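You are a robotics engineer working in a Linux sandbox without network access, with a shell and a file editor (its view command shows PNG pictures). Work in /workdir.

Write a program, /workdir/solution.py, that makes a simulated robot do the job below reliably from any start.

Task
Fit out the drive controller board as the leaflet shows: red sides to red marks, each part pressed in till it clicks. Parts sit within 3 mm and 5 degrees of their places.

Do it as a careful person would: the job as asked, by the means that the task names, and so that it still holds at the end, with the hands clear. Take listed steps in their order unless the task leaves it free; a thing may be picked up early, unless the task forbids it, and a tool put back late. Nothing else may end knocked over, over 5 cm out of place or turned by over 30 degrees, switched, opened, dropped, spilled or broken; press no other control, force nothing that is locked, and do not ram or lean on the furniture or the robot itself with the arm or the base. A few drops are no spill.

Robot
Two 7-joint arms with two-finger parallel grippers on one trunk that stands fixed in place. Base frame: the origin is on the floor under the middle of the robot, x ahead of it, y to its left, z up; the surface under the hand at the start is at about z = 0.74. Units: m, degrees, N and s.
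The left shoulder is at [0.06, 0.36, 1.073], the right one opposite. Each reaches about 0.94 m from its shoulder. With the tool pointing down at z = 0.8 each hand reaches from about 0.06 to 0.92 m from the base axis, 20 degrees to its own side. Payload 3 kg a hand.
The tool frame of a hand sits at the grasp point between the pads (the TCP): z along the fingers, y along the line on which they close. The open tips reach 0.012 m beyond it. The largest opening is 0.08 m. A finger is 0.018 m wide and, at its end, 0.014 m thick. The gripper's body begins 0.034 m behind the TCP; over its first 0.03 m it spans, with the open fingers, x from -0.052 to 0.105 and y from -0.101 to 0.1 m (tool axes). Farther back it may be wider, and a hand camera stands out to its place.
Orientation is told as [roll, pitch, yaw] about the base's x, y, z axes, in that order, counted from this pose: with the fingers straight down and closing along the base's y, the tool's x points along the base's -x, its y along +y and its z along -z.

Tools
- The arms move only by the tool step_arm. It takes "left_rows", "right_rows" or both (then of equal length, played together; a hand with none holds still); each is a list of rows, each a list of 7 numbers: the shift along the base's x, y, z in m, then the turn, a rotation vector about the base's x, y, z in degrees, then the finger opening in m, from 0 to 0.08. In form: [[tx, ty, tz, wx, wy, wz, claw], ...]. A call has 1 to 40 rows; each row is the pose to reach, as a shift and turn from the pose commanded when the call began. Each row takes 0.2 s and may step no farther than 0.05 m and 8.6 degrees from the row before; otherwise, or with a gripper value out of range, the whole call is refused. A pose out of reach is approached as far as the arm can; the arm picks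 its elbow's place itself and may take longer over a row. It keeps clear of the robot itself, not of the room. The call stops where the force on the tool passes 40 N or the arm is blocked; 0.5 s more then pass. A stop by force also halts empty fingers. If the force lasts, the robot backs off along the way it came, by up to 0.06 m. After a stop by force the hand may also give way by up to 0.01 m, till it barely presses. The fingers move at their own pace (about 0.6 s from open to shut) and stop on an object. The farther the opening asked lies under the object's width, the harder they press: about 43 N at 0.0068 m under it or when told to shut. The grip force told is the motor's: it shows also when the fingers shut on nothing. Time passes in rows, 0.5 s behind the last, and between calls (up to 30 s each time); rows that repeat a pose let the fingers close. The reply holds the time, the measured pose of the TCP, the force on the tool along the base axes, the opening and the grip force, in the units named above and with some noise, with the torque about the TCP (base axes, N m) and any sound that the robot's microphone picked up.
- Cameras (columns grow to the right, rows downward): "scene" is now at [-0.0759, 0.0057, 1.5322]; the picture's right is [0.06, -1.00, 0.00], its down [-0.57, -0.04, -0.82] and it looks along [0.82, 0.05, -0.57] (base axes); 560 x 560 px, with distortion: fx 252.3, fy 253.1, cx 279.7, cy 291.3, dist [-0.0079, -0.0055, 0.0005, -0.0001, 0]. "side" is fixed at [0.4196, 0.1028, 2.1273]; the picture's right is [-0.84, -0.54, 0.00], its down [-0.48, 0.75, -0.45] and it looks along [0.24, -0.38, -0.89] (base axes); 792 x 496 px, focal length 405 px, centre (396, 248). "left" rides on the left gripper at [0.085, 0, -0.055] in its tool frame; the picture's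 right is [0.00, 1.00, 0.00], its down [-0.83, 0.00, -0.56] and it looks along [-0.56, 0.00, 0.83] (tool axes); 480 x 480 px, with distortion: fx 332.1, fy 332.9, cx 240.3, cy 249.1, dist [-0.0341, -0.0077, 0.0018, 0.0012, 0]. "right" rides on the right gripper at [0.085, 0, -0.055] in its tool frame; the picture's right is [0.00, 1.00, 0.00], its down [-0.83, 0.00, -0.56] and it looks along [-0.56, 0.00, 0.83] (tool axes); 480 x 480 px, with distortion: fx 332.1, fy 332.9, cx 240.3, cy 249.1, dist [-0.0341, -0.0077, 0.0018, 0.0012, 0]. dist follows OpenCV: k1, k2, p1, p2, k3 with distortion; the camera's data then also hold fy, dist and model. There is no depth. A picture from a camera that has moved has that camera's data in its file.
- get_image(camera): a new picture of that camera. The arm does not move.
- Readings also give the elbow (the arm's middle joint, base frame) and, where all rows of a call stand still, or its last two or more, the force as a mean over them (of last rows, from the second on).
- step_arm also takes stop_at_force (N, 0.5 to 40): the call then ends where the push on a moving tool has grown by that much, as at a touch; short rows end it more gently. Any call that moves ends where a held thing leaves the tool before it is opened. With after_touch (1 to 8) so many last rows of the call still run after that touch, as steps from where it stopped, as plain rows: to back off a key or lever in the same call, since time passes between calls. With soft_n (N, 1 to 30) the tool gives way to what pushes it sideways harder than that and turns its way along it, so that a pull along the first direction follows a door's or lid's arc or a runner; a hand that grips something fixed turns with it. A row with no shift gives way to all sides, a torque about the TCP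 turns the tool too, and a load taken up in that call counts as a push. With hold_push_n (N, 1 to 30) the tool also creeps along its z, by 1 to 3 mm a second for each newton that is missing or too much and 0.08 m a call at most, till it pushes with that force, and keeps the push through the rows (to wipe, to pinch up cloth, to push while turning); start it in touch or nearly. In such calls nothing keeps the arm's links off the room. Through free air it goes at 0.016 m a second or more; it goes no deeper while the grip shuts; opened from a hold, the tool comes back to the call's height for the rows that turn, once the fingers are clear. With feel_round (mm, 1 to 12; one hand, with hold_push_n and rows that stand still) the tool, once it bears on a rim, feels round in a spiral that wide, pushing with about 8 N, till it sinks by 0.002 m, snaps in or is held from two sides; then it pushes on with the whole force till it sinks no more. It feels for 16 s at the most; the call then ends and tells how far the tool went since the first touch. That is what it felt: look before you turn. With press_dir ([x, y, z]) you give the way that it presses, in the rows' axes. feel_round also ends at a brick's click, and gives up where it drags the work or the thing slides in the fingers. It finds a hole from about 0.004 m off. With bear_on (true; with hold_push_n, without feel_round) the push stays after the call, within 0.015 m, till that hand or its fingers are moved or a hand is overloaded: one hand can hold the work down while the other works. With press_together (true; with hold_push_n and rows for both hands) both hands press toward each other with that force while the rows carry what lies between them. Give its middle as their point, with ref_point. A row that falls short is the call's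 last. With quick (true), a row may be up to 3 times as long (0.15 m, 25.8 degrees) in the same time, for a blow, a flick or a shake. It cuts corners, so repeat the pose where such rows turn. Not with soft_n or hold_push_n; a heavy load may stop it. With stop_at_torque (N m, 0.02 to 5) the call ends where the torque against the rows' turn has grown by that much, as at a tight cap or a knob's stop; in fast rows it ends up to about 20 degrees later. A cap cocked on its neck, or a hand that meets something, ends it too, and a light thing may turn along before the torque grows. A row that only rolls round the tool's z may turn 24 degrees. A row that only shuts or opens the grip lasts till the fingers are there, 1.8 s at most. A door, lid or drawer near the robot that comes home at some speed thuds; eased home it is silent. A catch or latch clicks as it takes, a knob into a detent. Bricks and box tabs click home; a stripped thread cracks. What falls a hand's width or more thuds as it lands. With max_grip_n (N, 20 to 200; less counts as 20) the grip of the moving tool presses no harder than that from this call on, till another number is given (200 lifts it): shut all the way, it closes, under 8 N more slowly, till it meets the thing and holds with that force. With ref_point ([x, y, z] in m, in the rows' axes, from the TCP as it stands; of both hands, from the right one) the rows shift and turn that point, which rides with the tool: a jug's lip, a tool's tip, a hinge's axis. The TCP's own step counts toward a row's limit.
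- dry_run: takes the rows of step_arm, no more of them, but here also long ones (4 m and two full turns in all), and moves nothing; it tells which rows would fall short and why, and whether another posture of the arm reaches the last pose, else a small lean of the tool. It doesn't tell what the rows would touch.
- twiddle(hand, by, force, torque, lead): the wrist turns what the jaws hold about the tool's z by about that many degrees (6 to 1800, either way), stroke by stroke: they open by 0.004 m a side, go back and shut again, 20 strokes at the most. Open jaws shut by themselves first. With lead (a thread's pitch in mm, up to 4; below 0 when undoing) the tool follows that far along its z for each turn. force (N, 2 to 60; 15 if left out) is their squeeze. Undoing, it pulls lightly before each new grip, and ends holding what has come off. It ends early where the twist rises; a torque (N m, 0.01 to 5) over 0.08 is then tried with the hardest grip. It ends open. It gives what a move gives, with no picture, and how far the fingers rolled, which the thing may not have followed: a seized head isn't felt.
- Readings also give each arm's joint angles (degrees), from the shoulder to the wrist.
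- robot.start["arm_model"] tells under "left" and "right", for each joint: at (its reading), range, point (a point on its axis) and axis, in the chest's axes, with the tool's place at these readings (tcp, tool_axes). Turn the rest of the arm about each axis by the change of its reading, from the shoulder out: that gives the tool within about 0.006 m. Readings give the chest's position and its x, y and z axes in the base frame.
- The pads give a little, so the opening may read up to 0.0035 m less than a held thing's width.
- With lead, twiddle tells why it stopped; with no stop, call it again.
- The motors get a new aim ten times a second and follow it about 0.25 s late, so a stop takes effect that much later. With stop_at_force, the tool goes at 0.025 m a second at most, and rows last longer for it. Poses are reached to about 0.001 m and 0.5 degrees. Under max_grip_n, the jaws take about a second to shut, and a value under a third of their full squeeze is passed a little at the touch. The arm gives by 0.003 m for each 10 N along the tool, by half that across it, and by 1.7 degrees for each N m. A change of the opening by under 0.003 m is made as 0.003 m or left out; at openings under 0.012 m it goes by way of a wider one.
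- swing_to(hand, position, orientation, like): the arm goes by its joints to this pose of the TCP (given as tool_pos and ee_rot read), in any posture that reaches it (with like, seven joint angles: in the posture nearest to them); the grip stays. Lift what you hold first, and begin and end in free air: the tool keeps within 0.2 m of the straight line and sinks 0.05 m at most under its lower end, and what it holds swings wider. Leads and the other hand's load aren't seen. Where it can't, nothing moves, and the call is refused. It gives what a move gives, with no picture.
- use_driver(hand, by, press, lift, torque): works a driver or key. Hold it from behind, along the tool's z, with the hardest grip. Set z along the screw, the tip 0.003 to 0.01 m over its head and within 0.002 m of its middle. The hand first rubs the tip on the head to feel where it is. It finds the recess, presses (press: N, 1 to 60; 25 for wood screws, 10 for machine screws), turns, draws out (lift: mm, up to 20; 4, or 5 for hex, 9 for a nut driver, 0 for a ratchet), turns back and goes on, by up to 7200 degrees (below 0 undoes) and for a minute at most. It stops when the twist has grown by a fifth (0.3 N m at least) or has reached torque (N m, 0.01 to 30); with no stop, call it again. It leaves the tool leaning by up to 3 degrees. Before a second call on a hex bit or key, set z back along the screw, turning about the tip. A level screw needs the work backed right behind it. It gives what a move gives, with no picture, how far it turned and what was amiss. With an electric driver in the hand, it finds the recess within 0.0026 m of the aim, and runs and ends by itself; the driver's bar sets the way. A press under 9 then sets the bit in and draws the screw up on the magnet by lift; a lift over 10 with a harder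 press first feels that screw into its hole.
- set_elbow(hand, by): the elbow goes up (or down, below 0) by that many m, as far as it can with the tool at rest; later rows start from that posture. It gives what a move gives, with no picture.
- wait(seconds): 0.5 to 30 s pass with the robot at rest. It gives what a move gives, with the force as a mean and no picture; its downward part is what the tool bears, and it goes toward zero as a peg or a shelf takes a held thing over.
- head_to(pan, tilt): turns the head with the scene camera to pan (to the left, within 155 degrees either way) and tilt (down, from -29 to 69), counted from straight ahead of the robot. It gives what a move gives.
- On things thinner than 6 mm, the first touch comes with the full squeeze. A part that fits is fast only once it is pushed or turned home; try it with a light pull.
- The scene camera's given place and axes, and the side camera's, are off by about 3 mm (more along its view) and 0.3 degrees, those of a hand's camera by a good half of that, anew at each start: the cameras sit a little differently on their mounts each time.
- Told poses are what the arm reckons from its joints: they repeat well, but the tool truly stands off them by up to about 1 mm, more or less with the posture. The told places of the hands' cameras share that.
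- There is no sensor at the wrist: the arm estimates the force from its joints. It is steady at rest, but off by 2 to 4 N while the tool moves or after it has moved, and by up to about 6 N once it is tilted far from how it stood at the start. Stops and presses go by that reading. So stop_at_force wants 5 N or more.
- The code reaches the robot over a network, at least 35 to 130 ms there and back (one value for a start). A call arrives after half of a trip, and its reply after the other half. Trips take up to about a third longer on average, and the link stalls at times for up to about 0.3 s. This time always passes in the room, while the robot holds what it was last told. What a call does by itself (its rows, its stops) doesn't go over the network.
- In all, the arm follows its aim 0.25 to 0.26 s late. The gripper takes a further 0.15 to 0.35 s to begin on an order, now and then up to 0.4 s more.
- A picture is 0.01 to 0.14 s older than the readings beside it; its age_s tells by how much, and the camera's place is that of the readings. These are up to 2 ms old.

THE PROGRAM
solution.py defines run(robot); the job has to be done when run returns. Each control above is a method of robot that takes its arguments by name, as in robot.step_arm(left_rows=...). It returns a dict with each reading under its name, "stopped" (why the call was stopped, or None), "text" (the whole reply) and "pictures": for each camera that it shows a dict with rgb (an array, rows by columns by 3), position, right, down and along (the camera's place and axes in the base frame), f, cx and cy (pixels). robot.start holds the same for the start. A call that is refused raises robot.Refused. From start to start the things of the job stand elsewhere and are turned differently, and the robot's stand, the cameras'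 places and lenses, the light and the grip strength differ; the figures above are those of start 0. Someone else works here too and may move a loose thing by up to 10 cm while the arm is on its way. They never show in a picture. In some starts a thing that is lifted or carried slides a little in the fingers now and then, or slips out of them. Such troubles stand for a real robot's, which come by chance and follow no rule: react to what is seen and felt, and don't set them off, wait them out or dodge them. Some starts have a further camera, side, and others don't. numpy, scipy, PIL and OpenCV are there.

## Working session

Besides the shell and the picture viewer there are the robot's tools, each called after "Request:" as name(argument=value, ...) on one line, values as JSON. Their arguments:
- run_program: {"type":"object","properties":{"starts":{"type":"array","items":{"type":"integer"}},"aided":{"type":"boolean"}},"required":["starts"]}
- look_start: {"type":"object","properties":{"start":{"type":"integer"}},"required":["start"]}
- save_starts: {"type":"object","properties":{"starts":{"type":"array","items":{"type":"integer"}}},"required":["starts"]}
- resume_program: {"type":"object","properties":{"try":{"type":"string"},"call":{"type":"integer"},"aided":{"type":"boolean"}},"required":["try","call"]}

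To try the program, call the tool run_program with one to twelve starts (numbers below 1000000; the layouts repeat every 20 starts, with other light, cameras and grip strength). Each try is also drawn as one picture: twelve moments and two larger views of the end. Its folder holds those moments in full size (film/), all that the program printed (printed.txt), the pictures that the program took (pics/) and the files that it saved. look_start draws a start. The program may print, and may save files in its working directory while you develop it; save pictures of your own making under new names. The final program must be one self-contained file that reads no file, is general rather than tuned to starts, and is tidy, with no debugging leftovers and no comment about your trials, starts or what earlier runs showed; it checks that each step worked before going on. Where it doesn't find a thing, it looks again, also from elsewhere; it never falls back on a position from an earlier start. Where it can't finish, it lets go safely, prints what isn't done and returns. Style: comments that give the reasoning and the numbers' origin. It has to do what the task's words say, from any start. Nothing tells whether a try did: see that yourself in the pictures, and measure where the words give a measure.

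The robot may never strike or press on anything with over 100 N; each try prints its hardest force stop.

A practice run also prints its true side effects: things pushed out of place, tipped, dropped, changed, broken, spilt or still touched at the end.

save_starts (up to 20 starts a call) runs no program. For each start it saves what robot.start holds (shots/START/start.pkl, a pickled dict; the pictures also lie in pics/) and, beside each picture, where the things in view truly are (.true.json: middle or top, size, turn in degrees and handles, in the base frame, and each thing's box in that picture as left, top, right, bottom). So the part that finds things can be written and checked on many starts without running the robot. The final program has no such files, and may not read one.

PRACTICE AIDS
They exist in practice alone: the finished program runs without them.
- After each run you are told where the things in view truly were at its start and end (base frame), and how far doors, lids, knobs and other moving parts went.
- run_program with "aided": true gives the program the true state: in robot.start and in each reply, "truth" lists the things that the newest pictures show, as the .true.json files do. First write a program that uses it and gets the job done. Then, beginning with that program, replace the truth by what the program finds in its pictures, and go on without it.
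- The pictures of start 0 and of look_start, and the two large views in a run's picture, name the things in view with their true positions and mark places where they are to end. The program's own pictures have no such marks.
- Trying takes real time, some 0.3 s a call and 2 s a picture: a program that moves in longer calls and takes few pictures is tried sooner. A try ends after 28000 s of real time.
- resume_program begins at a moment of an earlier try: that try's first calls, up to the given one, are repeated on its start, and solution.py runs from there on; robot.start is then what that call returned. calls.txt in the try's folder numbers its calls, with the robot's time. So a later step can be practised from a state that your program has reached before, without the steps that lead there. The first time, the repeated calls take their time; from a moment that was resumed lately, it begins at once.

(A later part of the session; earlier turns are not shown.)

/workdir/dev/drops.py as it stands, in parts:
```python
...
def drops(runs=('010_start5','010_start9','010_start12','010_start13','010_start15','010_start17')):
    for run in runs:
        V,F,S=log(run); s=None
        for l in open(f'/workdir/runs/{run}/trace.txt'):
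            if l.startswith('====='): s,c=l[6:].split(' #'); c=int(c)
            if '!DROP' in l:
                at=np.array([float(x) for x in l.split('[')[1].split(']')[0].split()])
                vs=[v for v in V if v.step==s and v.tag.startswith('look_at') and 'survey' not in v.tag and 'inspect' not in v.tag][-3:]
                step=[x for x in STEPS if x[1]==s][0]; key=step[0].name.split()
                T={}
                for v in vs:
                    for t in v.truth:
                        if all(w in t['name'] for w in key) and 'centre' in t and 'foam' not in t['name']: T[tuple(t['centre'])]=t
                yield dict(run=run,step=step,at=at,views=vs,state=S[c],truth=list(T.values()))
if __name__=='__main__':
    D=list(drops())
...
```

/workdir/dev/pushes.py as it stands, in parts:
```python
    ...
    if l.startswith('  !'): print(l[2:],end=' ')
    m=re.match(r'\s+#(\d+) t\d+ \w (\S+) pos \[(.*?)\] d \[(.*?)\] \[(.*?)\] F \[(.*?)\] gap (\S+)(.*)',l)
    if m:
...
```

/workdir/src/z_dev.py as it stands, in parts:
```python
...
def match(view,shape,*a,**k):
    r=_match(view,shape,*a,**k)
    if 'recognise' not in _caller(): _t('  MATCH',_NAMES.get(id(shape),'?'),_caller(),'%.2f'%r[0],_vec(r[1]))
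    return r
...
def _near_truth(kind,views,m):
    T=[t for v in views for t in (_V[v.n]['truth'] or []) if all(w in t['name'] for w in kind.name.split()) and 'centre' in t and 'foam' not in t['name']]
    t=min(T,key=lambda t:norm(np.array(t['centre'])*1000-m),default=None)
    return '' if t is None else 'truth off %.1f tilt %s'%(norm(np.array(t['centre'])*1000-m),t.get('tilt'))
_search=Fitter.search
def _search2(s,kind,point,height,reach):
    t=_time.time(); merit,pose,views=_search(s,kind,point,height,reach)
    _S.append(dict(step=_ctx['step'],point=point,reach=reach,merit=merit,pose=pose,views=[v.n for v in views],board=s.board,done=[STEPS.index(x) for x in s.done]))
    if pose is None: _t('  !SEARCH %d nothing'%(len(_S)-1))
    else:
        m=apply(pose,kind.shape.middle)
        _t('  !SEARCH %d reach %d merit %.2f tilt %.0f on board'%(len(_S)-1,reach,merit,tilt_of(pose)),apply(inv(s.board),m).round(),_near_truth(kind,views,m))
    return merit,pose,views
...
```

Request:
run_program(starts=[20,21,22,23,24,25,26,27,28,29,30,31], aided=true)

```text
start 20: the program ran to its end; ended at 0 s after 0 calls; force stops 0; side effects: none; picture: runs/012_start20/film.png
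truly, at the start (base frame, m): drive controller board middle [0.692, -0.055, 0.769], turned -90.0 degrees; purple driver module middle [0.762, 0.23, 0.761], turned -90.0 degrees; green terminal block middle [0.826, 0.23, 0.762], turned -90.0 degrees; purple driver module middle [0.762, 0.188, 0.761], turned -90.0 degrees; green terminal block middle [0.826, 0.188, 0.762], turned -90.0 degrees; purple driver module middle [0.762, 0.146, 0.761], turned -90.0 degrees; green terminal block middle [0.826, 0.146, 0.762], turned -90.0 degrees; purple driver module middle [0.762, 0.104, 0.761], turned -90.0 degrees; green terminal block middle [0.826, 0.104, 0.762], turned -90.0 degrees; orange terminal block middle [0.826, -0.34, 0.762], turned -90.0 degrees; red fuse middle [0.824, -0.215, 0.763], turned -90.0 degrees; blue fuse middle [0.824, -0.253, 0.763], turned -90.0 degrees; yellow fuse middle [0.824, -0.291, 0.763], turned -90.0 degrees; blue processor module middle [0.702, 0.205, 0.758], turned -90.0 degrees; black radio module middle [0.702, 0.125, 0.758], turned -90.0 degrees; grey relay middle [0.757, -0.235, 0.77], turned -90.0 degrees
truly, at the end (base frame, m): drive controller board middle [0.692, -0.055, 0.769], turned -90.0 degrees; purple driver module middle [0.762, 0.23, 0.761], turned -90.0 degrees; green terminal block middle [0.826, 0.23, 0.762], turned -90.0 degrees; purple driver module middle [0.762, 0.188, 0.761], turned -90.0 degrees; green terminal block middle [0.826, 0.188, 0.762], turned -90.0 degrees; purple driver module middle [0.762, 0.146, 0.761], turned -90.0 degrees; green terminal block middle [0.826, 0.146, 0.762], turned -90.0 degrees; purple driver module middle [0.762, 0.104, 0.761], turned -90.0 degrees; green terminal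 block middle [0.826, 0.104, 0.762], turned -90.0 degrees; orange terminal block middle [0.826, -0.34, 0.762], turned -90.0 degrees; red fuse middle [0.824, -0.215, 0.763], turned -90.0 degrees; blue fuse middle [0.824, -0.253, 0.763], turned -90.0 degrees; yellow fuse middle [0.824, -0.291, 0.763], turned -90.0 degrees; blue processor module middle [0.702, 0.205, 0.758], turned -90.0 degrees; black radio module middle [0.702, 0.125, 0.758], turned -90.0 degrees; grey relay middle [0.757, -0.235, 0.77], turned -90.0 degrees
Traceback (most recent call last):
  File "solution.py", line 1720, in run
    try: _run(_R(robot))
         ~~~~^^^^^^^^^^^
  File "solution.py", line 1754, in _run
    n=_which(robot); _rng=np.random.default_rng([n,_SEED]); plan=_PLAN(n); f=Fitter(robot); res=[]
                                                                 ~~~~~^^^
  File "solution.py", line 1763, in _PLAN
    return {0:[(0,'drop'),(5,'drop'),(9,'drop')],1:[(1,'drop'),(10,'drop'),(12,'drop')],2:[(2,'drop'),(13,'drop'),(16,'drop')],3:[(11,'drop'),(14,'drop'),(18,'drop')],
           ~~~~~~~~~~~~~~~~~~~~~~~~~~~~~~~~~~~~~~~~~~~~~~~~~~~~~~~~~~~~~~~~~~~~~~~~~~~~~~~~~~~~~~~~~~~~~~~~~~~~~~~~~~~~~~~~~~~~~~~~~~~~~~~~~~~~~~~~~~~~~~~~~~~~~~~~~~~~
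KeyError: 17
real 0 s, 0 calls;

start 21: the program ran to its end; ended at 0 s after 0 calls; force stops 0; side effects: none; picture: runs/012_start21/film.png
truly, at the start (base frame, m): drive controller board middle [0.695, -0.06, 0.769], turned -87.0 degrees; purple driver module middle [0.751, 0.228, 0.761], turned -87.0 degrees; green terminal block middle [0.815, 0.231, 0.762], turned -87.0 degrees; purple driver module middle [0.753, 0.186, 0.761], turned -87.0 degrees; green terminal block middle [0.817, 0.189, 0.762], turned -87.0 degrees; purple driver module middle [0.755, 0.144, 0.761], turned -87.0 degrees; green terminal block middle [0.819, 0.147, 0.762], turned -87.0 degrees; purple driver module middle [0.757, 0.102, 0.761], turned -87.0 degrees; green terminal block middle [0.821, 0.105, 0.762], turned -87.0 degrees; orange terminal block middle [0.842, -0.339, 0.762], turned -87.0 degrees; red fuse middle [0.834, -0.214, 0.763], turned -87.0 degrees; blue fuse middle [0.836, -0.252, 0.763], turned -87.0 degrees; yellow fuse middle [0.838, -0.29, 0.763], turned -87.0 degrees; blue processor module middle [0.692, 0.201, 0.758], turned -87.0 degrees; black radio module middle [0.696, 0.12, 0.758], turned -87.0 degrees; grey relay middle [0.768, -0.237, 0.77], turned -87.0 degrees
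truly, at the end (base frame, m): drive controller board middle [0.695, -0.06, 0.769], turned -87.0 degrees; purple driver module middle [0.751, 0.228, 0.761], turned -87.0 degrees; green terminal block middle [0.815, 0.231, 0.762], turned -87.0 degrees; purple driver module middle [0.753, 0.186, 0.761], turned -87.0 degrees; green terminal block middle [0.817, 0.189, 0.762], turned -87.0 degrees; purple driver module middle [0.755, 0.144, 0.761], turned -87.0 degrees; green terminal block middle [0.819, 0.147, 0.762], turned -87.0 degrees; purple driver module middle [0.757, 0.102, 0.761], turned -87.0 degrees; green terminal block middle [0.821, 0.105, 0.762], turned -87.0 degrees; orange terminal block middle [0.842, -0.339, 0.762], turned -87.0 degrees; red fuse middle [0.834, -0.214, 0.763], turned -87.0 degrees; blue fuse middle [0.836, -0.252, 0.763], turned -87.0 degrees; yellow fuse middle [0.838, -0.29, 0.763], turned -87.0 degrees; blue processor module middle [0.692, 0.201, 0.758], turned -87.0 degrees; black radio module middle [0.696, 0.12, 0.758], turned -87.0 degrees; grey relay middle [0.768, -0.237, 0.77], turned -87.0 degrees
Traceback (most recent call last):
  File "solution.py", line 1720, in run
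    try: _run(_R(robot))
         ~~~~^^^^^^^^^^^
  File "solution.py", line 1754, in _run
    n=_which(robot); _rng=np.random.default_rng([n,_SEED]); plan=_PLAN(n); f=Fitter(robot); res=[]
                                                                 ~~~~~^^^
  File "solution.py", line 1763, in _PLAN
    return {0:[(0,'drop'),(5,'drop'),(9,'drop')],1:[(1,'drop'),(10,'drop'),(12,'drop')],2:[(2,'drop'),(13,'drop'),(16,'drop')],3:[(11,'drop'),(14,'drop'),(18,'drop')],
           ~~~~~~~~~~~~~~~~~~~~~~~~~~~~~~~~~~~~~~~~~~~~~~~~~~~~~~~~~~~~~~~~~~~~~~~~~~~~~~~~~~~~~~~~~~~~~~~~~~~~~~~~~~~~~~~~~~~~~~~~~~~~~~~~~~~~~~~~~~~~~~~~~~~~~~~~~~~~
KeyError: 17
real 0 s, 0 calls;

start 22: the program ran to its end; ended at 0 s after 0 calls; force stops 0; side effects: none; picture: runs/012_start22/film.png
truly, at the start (base frame, m): drive controller board middle [0.692, -0.055, 0.769], turned -90.0 degrees; purple driver module middle [0.762, 0.23, 0.761], turned -90.0 degrees; green terminal block middle [0.826, 0.23, 0.762], turned -90.0 degrees; purple driver module middle [0.762, 0.188, 0.761], turned -90.0 degrees; green terminal block middle [0.826, 0.188, 0.762], turned -90.0 degrees; purple driver module middle [0.762, 0.146, 0.761], turned -90.0 degrees; green terminal block middle [0.826, 0.146, 0.762], turned -90.0 degrees; purple driver module middle [0.762, 0.104, 0.761], turned -90.0 degrees; green terminal block middle [0.826, 0.104, 0.762], turned -90.0 degrees; orange terminal block middle [0.826, -0.34, 0.762], turned -90.0 degrees; red fuse middle [0.824, -0.215, 0.763], turned -90.0 degrees; blue fuse middle [0.824, -0.253, 0.763], turned -90.0 degrees; yellow fuse middle [0.824, -0.291, 0.763], turned -90.0 degrees; blue processor module middle [0.702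, 0.206, 0.758], turned -90.0 degrees; black radio module middle [0.702, 0.125, 0.758], turned -90.0 degrees; grey relay middle [0.757, -0.235, 0.77], turned -90.0 degrees
truly, at the end (base frame, m): drive controller board middle [0.692, -0.055, 0.769], turned -90.0 degrees; purple driver module middle [0.762, 0.23, 0.761], turned -90.0 degrees; green terminal block middle [0.826, 0.23, 0.762], turned -90.0 degrees; purple driver module middle [0.762, 0.188, 0.761], turned -90.0 degrees; green terminal block middle [0.826, 0.188, 0.762], turned -90.0 degrees; purple driver module middle [0.762, 0.146, 0.761], turned -90.0 degrees; green terminal block middle [0.826, 0.146, 0.762], turned -90.0 degrees; purple driver module middle [0.762, 0.104, 0.761], turned -90.0 degrees; green terminal block middle [0.826, 0.104, 0.762], turned -90.0 degrees; orange terminal block middle [0.826, -0.34, 0.762], turned -90.0 degrees; red fuse middle [0.824, -0.215, 0.763], turned -90.0 degrees; blue fuse middle [0.824, -0.253, 0.763], turned -90.0 degrees; yellow fuse middle [0.824, -0.291, 0.763], turned -90.0 degrees; blue processor module middle [0.702, 0.206, 0.758], turned -90.0 degrees; black radio module middle [0.702, 0.125, 0.758], turned -90.0 degrees; grey relay middle [0.757, -0.235, 0.77], turned -90.0 degrees
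Traceback (most recent call last):
  File "solution.py", line 1720, in run
    try: _run(_R(robot))
         ~~~~^^^^^^^^^^^
  File "solution.py", line 1754, in _run
    n=_which(robot); _rng=np.random.default_rng([n,_SEED]); plan=_PLAN(n); f=Fitter(robot); res=[]
                                                                 ~~~~~^^^
  File "solution.py", line 1763, in _PLAN
    return {0:[(0,'drop'),(5,'drop'),(9,'drop')],1:[(1,'drop'),(10,'drop'),(12,'drop')],2:[(2,'drop'),(13,'drop'),(16,'drop')],3:[(11,'drop'),(14,'drop'),(18,'drop')],
           ~~~~~~~~~~~~~~~~~~~~~~~~~~~~~~~~~~~~~~~~~~~~~~~~~~~~~~~~~~~~~~~~~~~~~~~~~~~~~~~~~~~~~~~~~~~~~~~~~~~~~~~~~~~~~~~~~~~~~~~~~~~~~~~~~~~~~~~~~~~~~~~~~~~~~~~~~~~~
KeyError: 15
real 0 s, 0 calls;

start 23: the program ran to its end; ended at 407 s after 244 calls; force stops 0; side effects: none; picture: runs/012_start23/film.png
truly, at the start (base frame, m): drive controller board middle [0.692, -0.055, 0.769], turned -90.0 degrees; purple driver module middle [0.762, 0.23, 0.761], turned -90.0 degrees; green terminal block middle [0.826, 0.23, 0.762], turned -90.0 degrees; purple driver module middle [0.762, 0.188, 0.761], turned -90.0 degrees; green terminal block middle [0.826, 0.188, 0.762], turned -90.0 degrees; purple driver module middle [0.762, 0.146, 0.761], turned -90.0 degrees; green terminal block middle [0.826, 0.146, 0.762], turned -90.0 degrees; purple driver module middle [0.762, 0.104, 0.761], turned -90.0 degrees; green terminal block middle [0.826, 0.104, 0.762], turned -90.0 degrees; orange terminal block middle [0.826, -0.34, 0.762], turned -90.0 degrees; red fuse middle [0.824, -0.215, 0.763], turned -90.0 degrees; blue fuse middle [0.824, -0.253, 0.763], turned -90.0 degrees; yellow fuse middle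 [0.824, -0.291, 0.763], turned -90.0 degrees; blue processor module middle [0.702, 0.206, 0.758], turned -90.0 degrees; black radio module middle [0.702, 0.125, 0.758], turned -90.0 degrees; grey relay middle [0.757, -0.235, 0.77], turned -90.0 degrees
truly, at the end (base frame, m): drive controller board middle [0.692, -0.055, 0.769], turned -90.0 degrees; purple driver module middle [0.714, -0.085, 0.779], turned -90.0 degrees; green terminal block middle [0.826, 0.146, 0.762], turned -90.0 degrees; purple driver module middle [0.762, 0.104, 0.761], turned -90.0 degrees; green terminal block middle [0.754, -0.045, 0.779], turned -90.0 degrees; orange terminal block middle [0.826, -0.34, 0.762], turned -90.0 degrees; red fuse middle [0.824, -0.215, 0.763], turned -90.0 degrees; blue fuse middle [0.824, -0.253, 0.763], turned -90.0 degrees; blue processor module middle [0.702, 0.206, 0.758], turned -90.0 degrees; black radio module middle [0.702, 0.125, 0.758], turned -90.0 degrees; grey relay middle [0.676, -0.099, 0.787], turned -90.0 degrees; grey relay middle [0.757, -0.295, 0.77], turned -90.0 degrees; teal display module middle [0.639, 0.017, 0.777], turned -90.0 degrees; white gyro module middle [0.687, -0.235, 0.757], turned -90.0 degrees; black speed knob middle [0.639, -0.105, 0.785], turned -90.0 degrees; module parts board middle [0.732, -0.055, 0.751], turned -90.0 degrees
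ok real 744 s, 244 calls;

start 24: the program ran to its end; ended at 0 s after 0 calls; force stops 0; side effects: none; picture: runs/012_start24/film.png
truly, at the start (base frame, m): drive controller board middle [0.697, -0.065, 0.769], turned -89.0 degrees; purple driver module middle [0.763, 0.221, 0.761], turned -89.0 degrees; green terminal block middle [0.827, 0.222, 0.762], turned -89.0 degrees; purple driver module middle [0.763, 0.179, 0.761], turned -89.0 degrees; green terminal block middle [0.827, 0.18, 0.762], turned -89.0 degrees; purple driver module middle [0.764, 0.137, 0.761], turned -89.0 degrees; green terminal block middle [0.828, 0.138, 0.762], turned -89.0 degrees; purple driver module middle [0.764, 0.095, 0.761], turned -89.0 degrees; green terminal block middle [0.829, 0.096, 0.762], turned -89.0 degrees; orange terminal block middle [0.835, -0.348, 0.762], turned -89.0 degrees; red fuse middle [0.831, -0.223, 0.763], turned -89.0 degrees; blue fuse middle [0.832, -0.261, 0.763], turned -89.0 degrees; yellow fuse middle [0.832, -0.299, 0.763], turned -89.0 degrees; blue processor module middle [0.703, 0.196, 0.758], turned -89.0 degrees; black radio module middle [0.704, 0.115, 0.758], turned -89.0 degrees; grey relay middle [0.764, -0.244, 0.77], turned -89.0 degrees
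truly, at the end (base frame, m): drive controller board middle [0.697, -0.065, 0.769], turned -89.0 degrees; purple driver module middle [0.763, 0.221, 0.761], turned -89.0 degrees; green terminal block middle [0.827, 0.222, 0.762], turned -89.0 degrees; purple driver module middle [0.763, 0.179, 0.761], turned -89.0 degrees; green terminal block middle [0.827, 0.18, 0.762], turned -89.0 degrees; purple driver module middle [0.764, 0.137, 0.761], turned -89.0 degrees; green terminal block middle [0.828, 0.138, 0.762], turned -89.0 degrees; purple driver module middle [0.764, 0.095, 0.761], turned -89.0 degrees; green terminal block middle [0.829, 0.096, 0.762], turned -89.0 degrees; orange terminal block middle [0.835, -0.348, 0.762], turned -89.0 degrees; red fuse middle [0.831, -0.223, 0.763], turned -89.0 degrees; blue fuse middle [0.832, -0.261, 0.763], turned -89.0 degrees; yellow fuse middle [0.832, -0.299, 0.763], turned -89.0 degrees; blue processor module middle [0.703, 0.196, 0.758], turned -89.0 degrees; black radio module middle [0.704, 0.115, 0.758], turned -89.0 degrees; grey relay middle [0.764, -0.244, 0.77], turned -89.0 degrees
Traceback (most recent call last):
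  File "solution.py", line 1720, in run
    try: _run(_R(robot))
         ~~~~^^^^^^^^^^^
  File "solution.py", line 1754, in _run
    n=_which(robot); _rng=np.random.default_rng([n,_SEED]); plan=_PLAN(n); f=Fitter(robot); res=[]
                                                                 ~~~~~^^^
  File "solution.py", line 1763, in _PLAN
    return {0:[(0,'drop'),(5,'drop'),(9,'drop')],1:[(1,'drop'),(10,'drop'),(12,'drop')],2:[(2,'drop'),(13,'drop'),(16,'drop')],3:[(11,'drop'),(14,'drop'),(18,'drop')],
           ~~~~~~~~~~~~~~~~~~~~~~~~~~~~~~~~~~~~~~~~~~~~~~~~~~~~~~~~~~~~~~~~~~~~~~~~~~~~~~~~~~~~~~~~~~~~~~~~~~~~~~~~~~~~~~~~~~~~~~~~~~~~~~~~~~~~~~~~~~~~~~~~~~~~~~~~~~~~
KeyError: 16
real 0 s, 0 calls;

start 25: the program ran to its end; ended at 531 s after 302 calls; force stops 1, the hardest at 40 N; side effects: none; picture: runs/012_start25/film.png
truly, at the start (base frame, m): drive controller board middle [0.692, -0.055, 0.769], turned -90.0 degrees; purple driver module middle [0.762, 0.23, 0.761], turned -90.0 degrees; green terminal block middle [0.826, 0.23, 0.762], turned -90.0 degrees; purple driver module middle [0.762, 0.188, 0.761], turned -90.0 degrees; green terminal block middle [0.826, 0.188, 0.762], turned -90.0 degrees; purple driver module middle [0.762, 0.146, 0.761], turned -90.0 degrees; green terminal block middle [0.826, 0.146, 0.762], turned -90.0 degrees; purple driver module middle [0.762, 0.104, 0.761], turned -90.0 degrees; green terminal block middle [0.826, 0.104, 0.762], turned -90.0 degrees; orange terminal block middle [0.826, -0.34, 0.762], turned -90.0 degrees; red fuse middle [0.824, -0.215, 0.763], turned -90.0 degrees; blue fuse middle [0.824, -0.253, 0.763], turned -90.0 degrees; yellow fuse middle [0.824, -0.291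, 0.763], turned -90.0 degrees; blue processor module middle [0.702, 0.205, 0.758], turned -90.0 degrees; black radio module middle [0.702, 0.125, 0.758], turned -90.0 degrees; grey relay middle [0.757, -0.235, 0.77], turned -90.0 degrees
truly, at the end (base frame, m): drive controller board middle [0.694, -0.055, 0.769], turned -90.0 degrees; green terminal block middle [0.827, 0.23, 0.762], turned -90.0 degrees; purple driver module middle [0.716, 0.035, 0.779], turned -90.0 degrees; green terminal block middle [0.827, 0.188, 0.762], turned -90.0 degrees; purple driver module middle [0.763, 0.146, 0.761], turned -90.0 degrees; green terminal block middle [0.756, -0.005, 0.779], turned -91.0 degrees; purple driver module middle [0.763, 0.104, 0.761], turned -90.0 degrees; green terminal block middle [0.827, 0.104, 0.762], turned -90.0 degrees; orange terminal block middle [0.756, -0.139, 0.779], turned -90.0 degrees; red fuse middle [0.718, -0.117, 0.78], turned -90.0 degrees; blue fuse middle [0.825, -0.253, 0.763], turned -90.0 degrees; yellow fuse middle [0.825, -0.291, 0.763], turned -90.0 degrees; blue processor module middle [0.678, 0.024, 0.778], turned -90.0 degrees; black radio module middle [0.678, -0.041, 0.777], turned -90.0 degrees; grey relay middle [0.758, -0.235, 0.77], turned -90.0 degrees; grey relay middle [0.758, -0.295, 0.77], turned -90.0 degrees
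ok real 1140 s, 302 calls;

start 26: the program ran to its end; ended at 1158 s after 1234 calls; force stops 0; side effects: none; picture: runs/012_start26/film.png
truly, at the start (base frame, m): drive controller board middle [0.693, -0.047, 0.769], turned -90.0 degrees; purple driver module middle [0.764, 0.237, 0.761], turned -90.0 degrees; green terminal block middle [0.828, 0.237, 0.762], turned -90.0 degrees; purple driver module middle [0.764, 0.195, 0.761], turned -90.0 degrees; green terminal block middle [0.828, 0.195, 0.762], turned -90.0 degrees; purple driver module middle [0.764, 0.153, 0.761], turned -90.0 degrees; green terminal block middle [0.828, 0.153, 0.762], turned -90.0 degrees; purple driver module middle [0.763, 0.111, 0.761], turned -90.0 degrees; green terminal block middle [0.828, 0.111, 0.762], turned -90.0 degrees; orange terminal block middle [0.826, -0.333, 0.762], turned -90.0 degrees; red fuse middle [0.825, -0.208, 0.763], turned -90.0 degrees; blue fuse middle [0.824, -0.246, 0.763], turned -90.0 degrees; yellow fuse middle [0.824, -0.284, 0.763], turned -90.0 degrees; blue processor module middle [0.704, 0.213, 0.758], turned -90.0 degrees; black radio module middle [0.704, 0.133, 0.758], turned -90.0 degrees; grey relay middle [0.758, -0.228, 0.77], turned -90.0 degrees
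truly, at the end (base frame, m): drive controller board middle [0.693, -0.047, 0.769], turned -90.0 degrees; purple driver module middle [0.764, 0.237, 0.761], turned -90.0 degrees; green terminal block middle [0.828, 0.237, 0.762], turned -90.0 degrees; purple driver module middle [0.764, 0.195, 0.761], turned -90.0 degrees; green terminal block middle [0.648, -0.118, 0.774], turned -29.0 degrees; purple driver module middle [0.764, 0.153, 0.761], turned -90.0 degrees; green terminal block middle [0.828, 0.153, 0.762], turned -90.0 degrees; green terminal block middle [0.828, 0.111, 0.762], turned -90.0 degrees; orange terminal block middle [0.826, -0.333, 0.762], turned -90.0 degrees; red fuse middle [0.825, -0.208, 0.763], turned -90.0 degrees; blue fuse middle [0.825, -0.246, 0.763], turned -90.0 degrees; yellow fuse middle [0.824, -0.284, 0.763], turned -90.0 degrees; blue processor module middle [0.704, 0.213, 0.758], turned -90.0 degrees; black radio module middle [0.704, 0.133, 0.758], turned -90.0 degrees; grey relay middle [0.758, -0.228, 0.77], turned -90.0 degrees; grey relay middle [0.677, -0.137, 0.787], turned -90.0 degrees
['FAILED MOTOR 3 there is no way to grip the part', 'FAILED GYRO there is no way to grip the part'] real 1694 s, 1234 calls; MOTOR 3:thernowaygrip MOTOR 3:thernowaygrip MOTOR 3:thernowaygrip MOTOR 3:thernowaygrip MOTOR 3:thernowaygrip MOTOR 3:thernowaygrip MOTOR 3:thernowaygrip MOTOR 3:thernowaygrip GYRO:fingdidnotget GYRO:thernowaygrip GYRO:thernowaygrip GYRO:thernowaygrip GYRO:thernowaygrip GYRO:thernowaygrip GYRO:thernowaygrip GYRO:thernowaygrip GYRO:thernowaygrip GYRO:thernowaygrip GYRO:thernowaygrip GYRO:thernowayg

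start 27: the program ran to its end; ended at 394 s after 226 calls; force stops 0; side effects: none; picture: runs/012_start27/film.png
truly, at the start (base frame, m): drive controller board middle [0.692, -0.055, 0.769], turned -90.0 degrees; purple driver module middle [0.762, 0.23, 0.761], turned -90.0 degrees; green terminal block middle [0.826, 0.23, 0.762], turned -90.0 degrees; purple driver module middle [0.762, 0.188, 0.761], turned -90.0 degrees; green terminal block middle [0.826, 0.188, 0.762], turned -90.0 degrees; purple driver module middle [0.762, 0.146, 0.761], turned -90.0 degrees; green terminal block middle [0.826, 0.146, 0.762], turned -90.0 degrees; purple driver module middle [0.762, 0.104, 0.761], turned -90.0 degrees; green terminal block middle [0.826, 0.104, 0.762], turned -90.0 degrees; orange terminal block middle [0.826, -0.34, 0.762], turned -90.0 degrees; red fuse middle [0.824, -0.215, 0.763], turned -90.0 degrees; blue fuse middle [0.824, -0.253, 0.763], turned -90.0 degrees; yellow fuse middle [0.824, -0.291, 0.763], turned -90.0 degrees; blue processor module middle [0.702, 0.206, 0.758], turned -90.0 degrees; black radio module middle [0.702, 0.125, 0.758], turned -90.0 degrees; grey relay middle [0.757, -0.235, 0.77], turned -90.0 degrees
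truly, at the end (base frame, m): drive controller board middle [0.692, -0.055, 0.769], turned -90.0 degrees; green terminal block middle [0.826, 0.23, 0.762], turned -90.0 degrees; purple driver module middle [0.714, -0.085, 0.779], turned -90.0 degrees; green terminal block middle [0.826, 0.188, 0.762], turned -90.0 degrees; green terminal block middle [0.826, 0.146, 0.762], turned -90.0 degrees; purple driver module middle [0.762, 0.104, 0.761], turned -90.0 degrees; green terminal block middle [0.754, -0.045, 0.779], turned -90.0 degrees; orange terminal block middle [0.826, -0.34, 0.762], turned -90.0 degrees; red fuse middle [0.824, -0.215, 0.763], turned -90.0 degrees; blue fuse middle [0.824, -0.253, 0.763], turned -90.0 degrees; blue processor module middle [0.702, 0.206, 0.758], turned -90.0 degrees; black radio module middle [0.702, 0.125, 0.758], turned -90.0 degrees; grey relay middle [0.677, -0.099, 0.787], turned -90.0 degrees; grey relay middle [0.757, -0.295, 0.77], turned -90.0 degrees; teal display module middle [0.639, 0.017, 0.777], turned -90.0 degrees; white gyro module middle [0.687, -0.235, 0.757], turned -90.0 degrees
ok real 739 s, 226 calls;

start 28: the program ran to its end; ended at 0 s after 0 calls; force stops 0; side effects: none; picture: runs/012_start28/film.png
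truly, at the start (base frame, m): drive controller board middle [0.692, -0.055, 0.769], turned -90.0 degrees; purple driver module middle [0.762, 0.23, 0.761], turned -90.0 degrees; green terminal block middle [0.826, 0.23, 0.762], turned -90.0 degrees; purple driver module middle [0.762, 0.188, 0.761], turned -90.0 degrees; green terminal block middle [0.826, 0.188, 0.762], turned -90.0 degrees; purple driver module middle [0.762, 0.146, 0.761], turned -90.0 degrees; green terminal block middle [0.826, 0.146, 0.762], turned -90.0 degrees; purple driver module middle [0.762, 0.104, 0.761], turned -90.0 degrees; green terminal block middle [0.826, 0.104, 0.762], turned -90.0 degrees; orange terminal block middle [0.826, -0.34, 0.762], turned -90.0 degrees; blue processor module middle [0.702, 0.206, 0.758], turned -90.0 degrees; black radio module middle [0.702, 0.125, 0.758], turned -90.0 degrees; grey relay middle [0.757, -0.235, 0.77], turned -90.0 degrees; grey relay middle [0.757, -0.295, 0.77], turned -90.0 degrees; teal display module middle [0.642, 0.165, 0.758], turned -90.0 degrees; white gyro module middle [0.687, -0.235, 0.757], turned -90.0 degrees
truly, at the end (base frame, m): drive controller board middle [0.692, -0.055, 0.769], turned -90.0 degrees; purple driver module middle [0.762, 0.23, 0.761], turned -90.0 degrees; green terminal block middle [0.826, 0.23, 0.762], turned -90.0 degrees; purple driver module middle [0.762, 0.188, 0.761], turned -90.0 degrees; green terminal block middle [0.826, 0.188, 0.762], turned -90.0 degrees; purple driver module middle [0.762, 0.146, 0.761], turned -90.0 degrees; green terminal block middle [0.826, 0.146, 0.762], turned -90.0 degrees; purple driver module middle [0.762, 0.104, 0.761], turned -90.0 degrees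; green terminal block middle [0.826, 0.104, 0.762], turned -90.0 degrees; orange terminal block middle [0.826, -0.34, 0.762], turned -90.0 degrees; blue processor module middle [0.702, 0.206, 0.758], turned -90.0 degrees; black radio module middle [0.702, 0.125, 0.758], turned -90.0 degrees; grey relay middle [0.757, -0.235, 0.77], turned -90.0 degrees; grey relay middle [0.757, -0.295, 0.77], turned -90.0 degrees; teal display module middle [0.642, 0.165, 0.758], turned -90.0 degrees; white gyro module middle [0.687, -0.235, 0.757], turned -90.0 degrees
Traceback (most recent call last):
  File "solution.py", line 1720, in run
    try: _run(_R(robot))
         ~~~~^^^^^^^^^^^
  File "solution.py", line 1754, in _run
    n=_which(robot); _rng=np.random.default_rng([n,_SEED]); plan=_PLAN(n); f=Fitter(robot); res=[]
                                                                 ~~~~~^^^
  File "solution.py", line 1763, in _PLAN
    return {0:[(0,'drop'),(5,'drop'),(9,'drop')],1:[(1,'drop'),(10,'drop'),(12,'drop')],2:[(2,'drop'),(13,'drop'),(16,'drop')],3:[(11,'drop'),(14,'drop'),(18,'drop')],
           ~~~~~~~~~~~~~~~~~~~~~~~~~~~~~~~~~~~~~~~~~~~~~~~~~~~~~~~~~~~~~~~~~~~~~~~~~~~~~~~~~~~~~~~~~~~~~~~~~~~~~~~~~~~~~~~~~~~~~~~~~~~~~~~~~~~~~~~~~~~~~~~~~~~~~~~~~~~~
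KeyError: 12
real 0 s, 0 calls;

start 29: the program ran to its end; ended at 407 s after 189 calls; force stops 1, the hardest at 40 N; side effects: none; picture: runs/012_start29/film.png
truly, at the start (base frame, m): drive controller board middle [0.692, -0.055, 0.769], turned -90.0 degrees; purple driver module middle [0.762, 0.23, 0.761], turned -90.0 degrees; green terminal block middle [0.826, 0.23, 0.762], turned -90.0 degrees; purple driver module middle [0.762, 0.188, 0.761], turned -90.0 degrees; green terminal block middle [0.826, 0.188, 0.762], turned -90.0 degrees; purple driver module middle [0.762, 0.146, 0.761], turned -90.0 degrees; green terminal block middle [0.826, 0.146, 0.762], turned -90.0 degrees; purple driver module middle [0.762, 0.104, 0.761], turned -90.0 degrees; green terminal block middle [0.826, 0.104, 0.762], turned -90.0 degrees; orange terminal block middle [0.826, -0.34, 0.762], turned -90.0 degrees; red fuse middle [0.824, -0.215, 0.763], turned -90.0 degrees; blue fuse middle [0.824, -0.253, 0.763], turned -90.0 degrees; yellow fuse middle [0.824, -0.291, 0.763], turned -90.0 degrees; blue processor module middle [0.702, 0.205, 0.758], turned -90.0 degrees; black radio module middle [0.702, 0.125, 0.758], turned -90.0 degrees; grey relay middle [0.757, -0.235, 0.77], turned -90.0 degrees
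truly, at the end (base frame, m): drive controller board middle [0.693, -0.055, 0.769], turned -90.0 degrees; purple driver module middle [0.762, 0.23, 0.761], turned -90.0 degrees; green terminal block middle [0.826, 0.23, 0.762], turned -90.0 degrees; purple driver module middle [0.762, 0.188, 0.761], turned -90.0 degrees; green terminal block middle [0.826, 0.188, 0.762], turned -90.0 degrees; purple driver module middle [0.762, 0.146, 0.761], turned -90.0 degrees; green terminal block middle [0.755, -0.045, 0.779], turned -90.0 degrees; purple driver module middle [0.762, 0.104, 0.761], turned -90.0 degrees; green terminal block middle [0.826, 0.104, 0.762], turned -90.0 degrees; orange terminal block middle [0.826, -0.34, 0.762], turned -90.0 degrees; red fuse middle [0.824, -0.215, 0.763], turned -90.0 degrees; blue fuse middle [0.824, -0.253, 0.763], turned -90.0 degrees; yellow fuse middle [0.824, -0.291, 0.763], turned -90.0 degrees; blue processor module middle [0.702, 0.206, 0.758], turned -90.0 degrees; black radio module middle [0.702, 0.125, 0.758], turned -90.0 degrees; grey relay middle [0.677, -0.145, 0.787], turned -90.0 degrees
ok real 588 s, 189 calls;

start 30: the program ran to its end; ended at 620 s after 288 calls; force stops 0; side effects: none; picture: runs/012_start30/film.png
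truly, at the start (base frame, m): drive controller board middle [0.694, -0.068, 0.769], turned -90.0 degrees; purple driver module middle [0.763, 0.218, 0.761], turned -90.0 degrees; green terminal block middle [0.827, 0.218, 0.762], turned -90.0 degrees; purple driver module middle [0.763, 0.176, 0.761], turned -90.0 degrees; green terminal block middle [0.827, 0.176, 0.762], turned -90.0 degrees; purple driver module middle [0.763, 0.134, 0.761], turned -90.0 degrees; green terminal block middle [0.827, 0.134, 0.762], turned -90.0 degrees; purple driver module middle [0.763, 0.092, 0.761], turned -90.0 degrees; green terminal block middle [0.828, 0.092, 0.762], turned -90.0 degrees; orange terminal block middle [0.83, -0.352, 0.762], turned -90.0 degrees; red fuse middle [0.827, -0.227, 0.763], turned -90.0 degrees; blue fuse middle [0.827, -0.265, 0.763], turned -90.0 degrees; yellow fuse middle [0.827, -0.303, 0.763], turned -90.0 degrees; blue processor module middle [0.703, 0.193, 0.758], turned -90.0 degrees; black radio module middle [0.703, 0.112, 0.758], turned -90.0 degrees; grey relay middle [0.76, -0.247, 0.77], turned -90.0 degrees
truly, at the end (base frame, m): drive controller board middle [0.694, -0.067, 0.769], turned -90.0 degrees; purple driver module middle [0.762, 0.218, 0.761], turned -90.0 degrees; green terminal block middle [0.827, 0.218, 0.762], turned -90.0 degrees; purple driver module middle [0.716, -0.057, 0.78], turned -90.0 degrees; green terminal block middle [0.827, 0.176, 0.762], turned -90.0 degrees; purple driver module middle [0.763, 0.134, 0.761], turned -90.0 degrees; green terminal block middle [0.828, 0.134, 0.762], turned -90.0 degrees; purple driver module middle [0.764, 0.092, 0.761], turned -90.0 degrees; green terminal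 block middle [0.828, 0.092, 0.762], turned -90.0 degrees; orange terminal block middle [0.757, -0.151, 0.779], turned -90.0 degrees; red fuse middle [0.827, -0.227, 0.763], turned -90.0 degrees; blue fuse middle [0.827, -0.265, 0.763], turned -90.0 degrees; yellow fuse middle [0.827, -0.303, 0.763], turned -90.0 degrees; blue processor module middle [0.703, 0.193, 0.758], turned -90.0 degrees; black radio module middle [0.703, 0.112, 0.758], turned -90.0 degrees; grey relay middle [0.76, -0.247, 0.77], turned -90.0 degrees
ok real 819 s, 288 calls;

start 31: the program ran to its end; ended at 0 s after 0 calls; force stops 0; side effects: none; picture: runs/012_start31/film.png
truly, at the start (base frame, m): drive controller board middle [0.692, -0.055, 0.769], turned -90.0 degrees; purple driver module middle [0.762, 0.23, 0.761], turned -90.0 degrees; green terminal block middle [0.826, 0.23, 0.762], turned -90.0 degrees; purple driver module middle [0.762, 0.188, 0.761], turned -90.0 degrees; green terminal block middle [0.826, 0.188, 0.762], turned -90.0 degrees; purple driver module middle [0.762, 0.146, 0.761], turned -90.0 degrees; green terminal block middle [0.826, 0.146, 0.762], turned -90.0 degrees; purple driver module middle [0.762, 0.104, 0.761], turned -90.0 degrees; green terminal block middle [0.826, 0.104, 0.762], turned -90.0 degrees; orange terminal block middle [0.826, -0.34, 0.762], turned -90.0 degrees; red fuse middle [0.824, -0.215, 0.763], turned -90.0 degrees; blue fuse middle [0.824, -0.253, 0.763], turned -90.0 degrees; yellow fuse middle [0.824, -0.291, 0.763], turned -90.0 degrees; blue processor module middle [0.702, 0.205, 0.758], turned -90.0 degrees; black radio module middle [0.702, 0.125, 0.758], turned -90.0 degrees; grey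 relay middle [0.757, -0.235, 0.77], turned -90.0 degrees
truly, at the end (base frame, m): drive controller board middle [0.692, -0.055, 0.769], turned -90.0 degrees; purple driver module middle [0.762, 0.23, 0.761], turned -90.0 degrees; green terminal block middle [0.826, 0.23, 0.762], turned -90.0 degrees; purple driver module middle [0.762, 0.188, 0.761], turned -90.0 degrees; green terminal block middle [0.826, 0.188, 0.762], turned -90.0 degrees; purple driver module middle [0.762, 0.146, 0.761], turned -90.0 degrees; green terminal block middle [0.826, 0.146, 0.762], turned -90.0 degrees; purple driver module middle [0.762, 0.104, 0.761], turned -90.0 degrees; green terminal block middle [0.826, 0.104, 0.762], turned -90.0 degrees; orange terminal block middle [0.826, -0.34, 0.762], turned -90.0 degrees; red fuse middle [0.824, -0.215, 0.763], turned -90.0 degrees; blue fuse middle [0.824, -0.253, 0.763], turned -90.0 degrees; yellow fuse middle [0.824, -0.291, 0.763], turned -90.0 degrees; blue processor module middle [0.702, 0.205, 0.758], turned -90.0 degrees; black radio module middle [0.702, 0.125, 0.758], turned -90.0 degrees; grey relay middle [0.757, -0.235, 0.77], turned -90.0 degrees
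Traceback (most recent call last):
  File "solution.py", line 1720, in run
    try: _run(_R(robot))
         ~~~~^^^^^^^^^^^
  File "solution.py", line 1754, in _run
    n=_which(robot); _rng=np.random.default_rng([n,_SEED]); plan=_PLAN(n); f=Fitter(robot); res=[]
                                                                 ~~~~~^^^
  File "solution.py", line 1763, in _PLAN
    return {0:[(0,'drop'),(5,'drop'),(9,'drop')],1:[(1,'drop'),(10,'drop'),(12,'drop')],2:[(2,'drop'),(13,'drop'),(16,'drop')],3:[(11,'drop'),(14,'drop'),(18,'drop')],
           ~~~~~~~~~~~~~~~~~~~~~~~~~~~~~~~~~~~~~~~~~~~~~~~~~~~~~~~~~~~~~~~~~~~~~~~~~~~~~~~~~~~~~~~~~~~~~~~~~~~~~~~~~~~~~~~~~~~~~~~~~~~~~~~~~~~~~~~~~~~~~~~~~~~~~~~~~~~~
KeyError: 18
real 0 s, 0 calls;
```

```bash
cd /workdir; cat > dev/tr.py <<'E'
import re,sys
# compact trace: tr.py RUN [STEP] [maxchars]
def steps(run):
    out=[]; z0=None; s=''
    for l in open(f'/workdir/runs/{run}/trace.txt'):
        l=l.rstrip()
        if l.startswith('====='): out.append(s); s=l[6:]+' '; z0=None
        if l.startswith('  !'):
            t=re.sub(r'\s+',' ',l[3:]).replace('SEARCH ','S').replace(' reach ','r').replace(' merit','').replace(' tilt ',' t').replace(' on board ','').replace(' truth off',' T').replace('. ',' ').replace('.]',']').replace('[ ','[')
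            s+='{'+(t[:10] if t.startswith('DROP') else t)+'} '
        m=re.match(r'\s+#(\d+) t\d+ \w (\S+) pos \[(.*?)\] d \[(.*?)\] \[(.*?)\] F \[(.*?)\] gap (\S+)(.*)',l)
        if m:
            p=[float(x) for x in m[3].split()]; F=[float(x) for x in m[6].split(',')]
            if m[2].startswith('land'): z0=p; s+='P' if 'press' in m[2] else 'L'
            if m[2].startswith('grip<close'): s+='gap%s '%m[7]
            if m[2].startswith('push<drive') and z0: s+=' %.1f:%.0f%s%s'%(z0[2]-p[2],F[2],'*' if 'snap' in m[8] else '','STOP' if 'stopped' in m[8] else '')
            if m[2].startswith('relax'): s+=' |%.1f '%(z0[2]-p[2])
            if 'heard' in m[8] and 'snap' not in m[8]: s+=' <'+m[8][m[8].index('heard'):][:20]+'> '
        if ' SLIP ' in l: s+=' SLIP('+l.split()[3]+') '
    return (out+[s])[1:]
if __name__=='__main__':
    for run in sys.argv[1].split(','):
        print('==',run)
        for s in steps(run):
            if len(sys.argv)<3 or sys.argv[2]=='all' or (sys.argv[2]=='odd' and ('{' in s or s.count('|')>(2 if 'GYRO' in s else 1))) or s.startswith(sys.argv[2]): print(s[:int(sys.argv[3]) if len(sys.argv)>3 else 700])
E
python dev/tr.py 012_start23,012_start25,012_start26,012_start27,012_start29,012_start30
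```

```text
== 012_start23
MOTOR 3 #25 gap20.2 LL 2.2:11 2.3:16 |1.6 LLLLL 1.3:11 1.4:17 |1.6 LL 0.8:10 0.9:14 0.9:21 1.0:26 |0.9 L 7.3:3 7.6:9 7.7:14 |7.4 PP 6.0:5 6.1:11 6.3:16 7.1:22* |7.0 
DRIVE 4 #87 gap8.0 L 2.7:10 3.0:15 3.2:20 4.8:23 |4.8 P 2.5:13 2.6:18 2.6:22 5.5:24* |5.3 
20 A #119 gap4.2 LLLL 4.2:8 |4.2 PP 2.5:11 3.4:14 7.4:14* |7.4 
DISPLAY #149 gap38.7 LL 3.1:10 4.2:13 |4.3 P 3.6:9 3.7:14 6.9:17* |6.7 
RELAY 1 #178 gap22.4 LL 4.4:9 5.5:11 |5.5 PP 3.3:7 3.4:14 4.4:19 6.8:20 9.5:24* |9.5 
SPEED #210 gap18.9 LL 6.7:2 11.0:3 11.5:7 11.7:14 |11.6 P 7.0:2 10.7:3 10.9:10 11.1:17 12.2:23* |12.1 
== 012_start25
PACK #25 gap15.1 L 6.8:1 6.9:8 7.0:14 |6.8 P 7.3:0 7.4:7 7.6:13 8.7:17* |8.6 
MOTOR 2 #56 gap20.2 L 7.8:-1 8.2:4 8.3:10 |7.9 P 6.7:-0 6.8:6 6.9:11 7.0:17 8.1:22* |8.0 
DRIVE 1 #90 gap7.8 LLL 3.3:6 4.8:10 |4.9 P 4.3:7 4.4:11 7.5:14* |7.4 
10 A #120 gap4.2 LLLL 2.6:9 2.7:14 2.7:22 2.8:28 2.9:36 |2.9 LLLLL 2.4:8 2.5:14 2.5:20 2.6:27 2.7:34 |2.7 LL 2.7:10 2.8:16 2.9:23 3.0:29 3.1:36 |3.4 LLL 2.8:8 3.7:13 5.5:17 |5.5 PP 4.6:6 4.7:12 4.8:18 7.5:1*STOP |7.4 
RADIO #188 gap32.8 LLL 2.9:8 3.1:15 3.4:20 5.2:22 |5.2 P 4.1:8 4.2:13 4.3:20 7.0:22* |6.8 
PROCESSOR #222 gap44.2 LLLLLL 2.2:12 2.5:15 4.5:20 |4.5 PP 2.2:9 2.3:15 3.8:19* |3.7 
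GYRO #257 gap20.7 LLLLLLLLLL 2.3:10 2.3:17 2.5:22 4.1:27 4.2:36 |4.1 P 3.3:8 3.8:15 4.5:20 5.2:26 6.0:33 9.3:34* |7.7 
== 012_start26
MOTOR 3 #25 gap20.1 {DROP u 1.1} {SETBACK drop} {S0r110 1.38 t102[-16 88 -9] T 0.8 t105} {MOVE 2.8 r x w21.1 L3 L15>t90} gap20.5 {S1r110 1.06 t89[89 -58 6] T 0.4 t90} {MOVE 1.6 r x w21.1 L39 L40>t10} gap20.1 {S2r110 1.13 t51[84 -44 6] T 0.4 t53} {MOVE 1.5 r x w21.1 L11 L30>t10} gap20.1 {S3r110 1.12 t89[79 -41 6] T 0.3 t90} {MOVE 3.6 r z w19.9 L35 L30>t90} gap18.3 {S4r110 0.94 t88[89 -62 6] T 0.3 t90} {MOVE 2.6 r x w21.1 L53 L30>t5} gap20.1 {S5r110 1.09 t53[83 -43 6] T 0.5 t53} {MOVE 2.9 r x w21.1 L13 L30>t10} gap20.1 {S6r110 1.00 t90[80 -39 6] T 0.3 t90} {MOVE 5.1 l x w21.1 L5 L5>t90} {MOVE 5.1 l x w21.1 L5 L5>t90} {MOVE 5.1 r x w21.1 L5 L5>t90} gap20.1 {S7r110 1.14 t87[100 -60 6] T 0.5 t90}
GYRO #446 {SETBACK the fingers did not get to the part} {S19r110 0.85 t14[161 -19 25]} {S20r20 0.89 t14[162 -19 23]} {MOVE 1.2 r y w17.9 L9 L5>t0} {MOVE 1.2 r y w17.9 L9 L5>t0} {MOVE 1.2 r y w17.9 L3 L10>t5} {MOVE 1.2 r y w17.9 L3 L10>t5} {MOVE 1.2 r y w17.9 L11 L20>t5} {MOVE 1.2 r y w17.9 L11 L20>t5} {MOVE 1.2 r y w17.9 L19 L5>t0} {MOVE 1.2 r y w17.9 L19 L5>t0} {MOVE 1.3 l y w17.9 L16 L20>t10} {MOVE 1.4 r y w17.9 L21 L30>t5} {MOVE 1.4 r y w17.9 L21 L30>t5} {MOVE 1.4 r y w17.9 L29 L10>t5} {MOVE 1.4 r y w17.9 L29 L10>t5} {MOVE 1.4 l y w17.9 L26 L35>t5} {MOVE 1.5 r y w17.9 L39 L20>t5} {MOVE 1.5 r y w17.9 L39 L20>t5} {MOVE 1.5 r y w17.9 L31 L35>t10} {MOVE 1.5 r y w17.9 L31 L35>t10} {MOVE 1.5 r 
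RELAY 2 #973 {SETBACK the fingers did not get to the part} {S39r110 1.05 t85[214 84 -7] T 33.7 t0} {MOVE 3.3 r z w34.0 L10 L20>t90} {MOVE 3.3 r z w34.0 L5 L35>t90} {MOVE 3.4 r z w34.0 L12 L30>t90} {MOVE 3.4 r z w34.0 L19 L15>t90} {MOVE 3.6 r z w34.0 L22 L20>t90} {MOVE 4.0 r z w34.0 L32 L10>t90} {MOVE 5.3 r z w24.6 L41 L5>t90} {MOVE 5.5 r z w34.0 L8 L30>t90} {MOVE 5.5 r z w34.0 L8 L30>t90} {MOVE 5.6 r z w34.0 L6 L40>t90} {MOVE 5.6 r z w34.0 L6 L20>t90} {MOVE 5.6 r z w34.0 L15 L15>t90} {MOVE 5.6 r z w34.0 L15 L15>t90} {MOVE 5.6 r z w34.0 L17 L25>t90} {MOVE 5.6 r z w34.0 L17 L25>t90} {MOVE 5.7 r z w34.0 L5 L30>t90} {MOVE 5.8 r z w34.0 L10 L15>t90} {MOVE 5.9 r z w34.0 L12 L30>t90} {MOVE 5.9 r z 
== 012_start27
MOTOR 3 #25 gap20.3 LLL 6.6:2 7.5:7 7.6:12 |7.3 P 6.5:4 6.7:11 6.8:15 6.9:20 7.6:26* |7.5 
DRIVE 4 #63 gap7.9 LLLLLL 2.5:7 3.8:11 |3.7 P 3.0:7 3.3:12 6.9:14* |6.8 
20 A #97 gap4.1 LLLLL 3.0:6 3.0:13 3.1:19 8.5:17* |8.5 
DISPLAY #121 gap38.6 LLLL 2.7:10 3.2:14 4.4:19 |4.5 P 4.1:8 4.2:14 4.3:21 7.3:21* |7.4 
RELAY 1 #154 gap22.1 LLLL 3.3:9 4.5:12 5.4:19 |5.4 PP 4.8:5 4.9:12 5.0:18 6.8:21 10.1:22* |10.3 
SPEED #189 gap19.0 LLL 7.8:-1 11.3:-0 12.2:6 12.3:13 |12.1 PP 7.0:0 10.7:1 10.8:8 10.9:15 11.0:23 12.3:30* |12.0 
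== 012_start29
MOTOR 3 #25 gap20.5 {DROP u 1.1} {SETBACK drop} {S0r110 1.04 t0[-10 62 12] T 0.7 t0} P 6.7:2 6.9:8 7.0:13 7.1:20 8.2:24* |8.1 
GYRO #59 gap21.1 {DROP u 0.8} {SETBACK drop} {S1r110 1.15 t172[42 -36 5] T 0.8 t172} {MOVE 5.6 r x w22.0 L2 L0>t180} gap20.8 {S2r110 1.10 t172[94 -58 6] T 0.3 t172} {MOVE 3.4 r y w17.9 L42 L40>t90} gap17.2 {S3r110 0.96 t78[98 -61 10] T 0.8 t78} {MOVE 1.5 r y w17.9 L38 L30>t10} gap17.5 {S4r110 1.30 t1[90 -59 6] T 0.6 t0} {MOVE 0.0 r x w22.1 L9 SOCK L8} gap20.8 LL 2.5:10 4.5:11 |4.5 P 5.2:6 7.3:10* |6.6 
RELAY 2 #149 gap22.4 {DROP u 0.0} {SETBACK drop} {S5r110 1.00 t1[180 64 2] T 0.7 t0} {MOVE 0.0 r x w22.5 L1 SOCK L0} gap22.1 LLL 3.7:7 4.5:12 5.2:20 7.7:20 10.5:23* |10.5 
== 012_start30
PACK #25 gap15.2 {DROP u 0.8} {SETBACK drop} {S0r110 1.45 t87[150 100 -11] T 0.5 t90} {S1r20 1.66 t88[150 101 -11] T 0.6 t90} {MOVE 2.6 r x w16.0 L3 L0>t90} gap15.2 {S2r110 1.50 t90[91 -58 6] T 0.4 t90} {MOVE 1.6 r x w16.0 L45 L35>t10} gap15.2 {S3r110 1.49 t59[82 -42 7] T 0.5 t59} {MOVE 2.5 l x w16.0 L2 L50>t10} {MOVE 2.5 r x w16.0 L4 L45>t10} gap15.0 {S4r110 1.48 t88[78 -41 6] T 0.2 t90} {MOVE 4.0 r z w19.9 L30 L25>t90} gap18.1 {S5r110 1.43 t88[91 -60 6] T 0.5 t90} {MOVE 3.4 r x w16.0 L43 L35>t10} gap14.8 {S6r110 1.53 t52[86 -44 7] T 0.6 t53} {MOVE 2.3 r x w16.0 L32 L10>t10} gap15.4 {S7r110 1.46 t88[80 -39 6] T 0.6 t90} {MOVE 4.8 r z w19.9 L44 L35>t90} gap18.5 {S8r110 1.28 t90[98 -46 8] T 0
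DRIVE 3 #202 gap7.9 {DROP u 0.1} {SETBACK drop} {S10r110 1.10 t1[-243 70 -8] T 0.4 t0} {MOVE 0.0 l x w9.0 L1 SOCK L0} gap7.9 LLL 2.7:7 4.5:11 7.4:12* |7.4 
SPEED #241 gap19.0 {DROP u 0.2} {SETBACK drop} {S11r110 1.37 t3[246 -5 -8]} {S12r20 1.45 t1[245 -5 -8]} {MOVE 0.0 r x w19.0 L1 SOCK L0} gap19.0 LL 6.8:3 11.1:3 11.3:11 11.4:18 11.5:26 12.6:31* |12.6 
```

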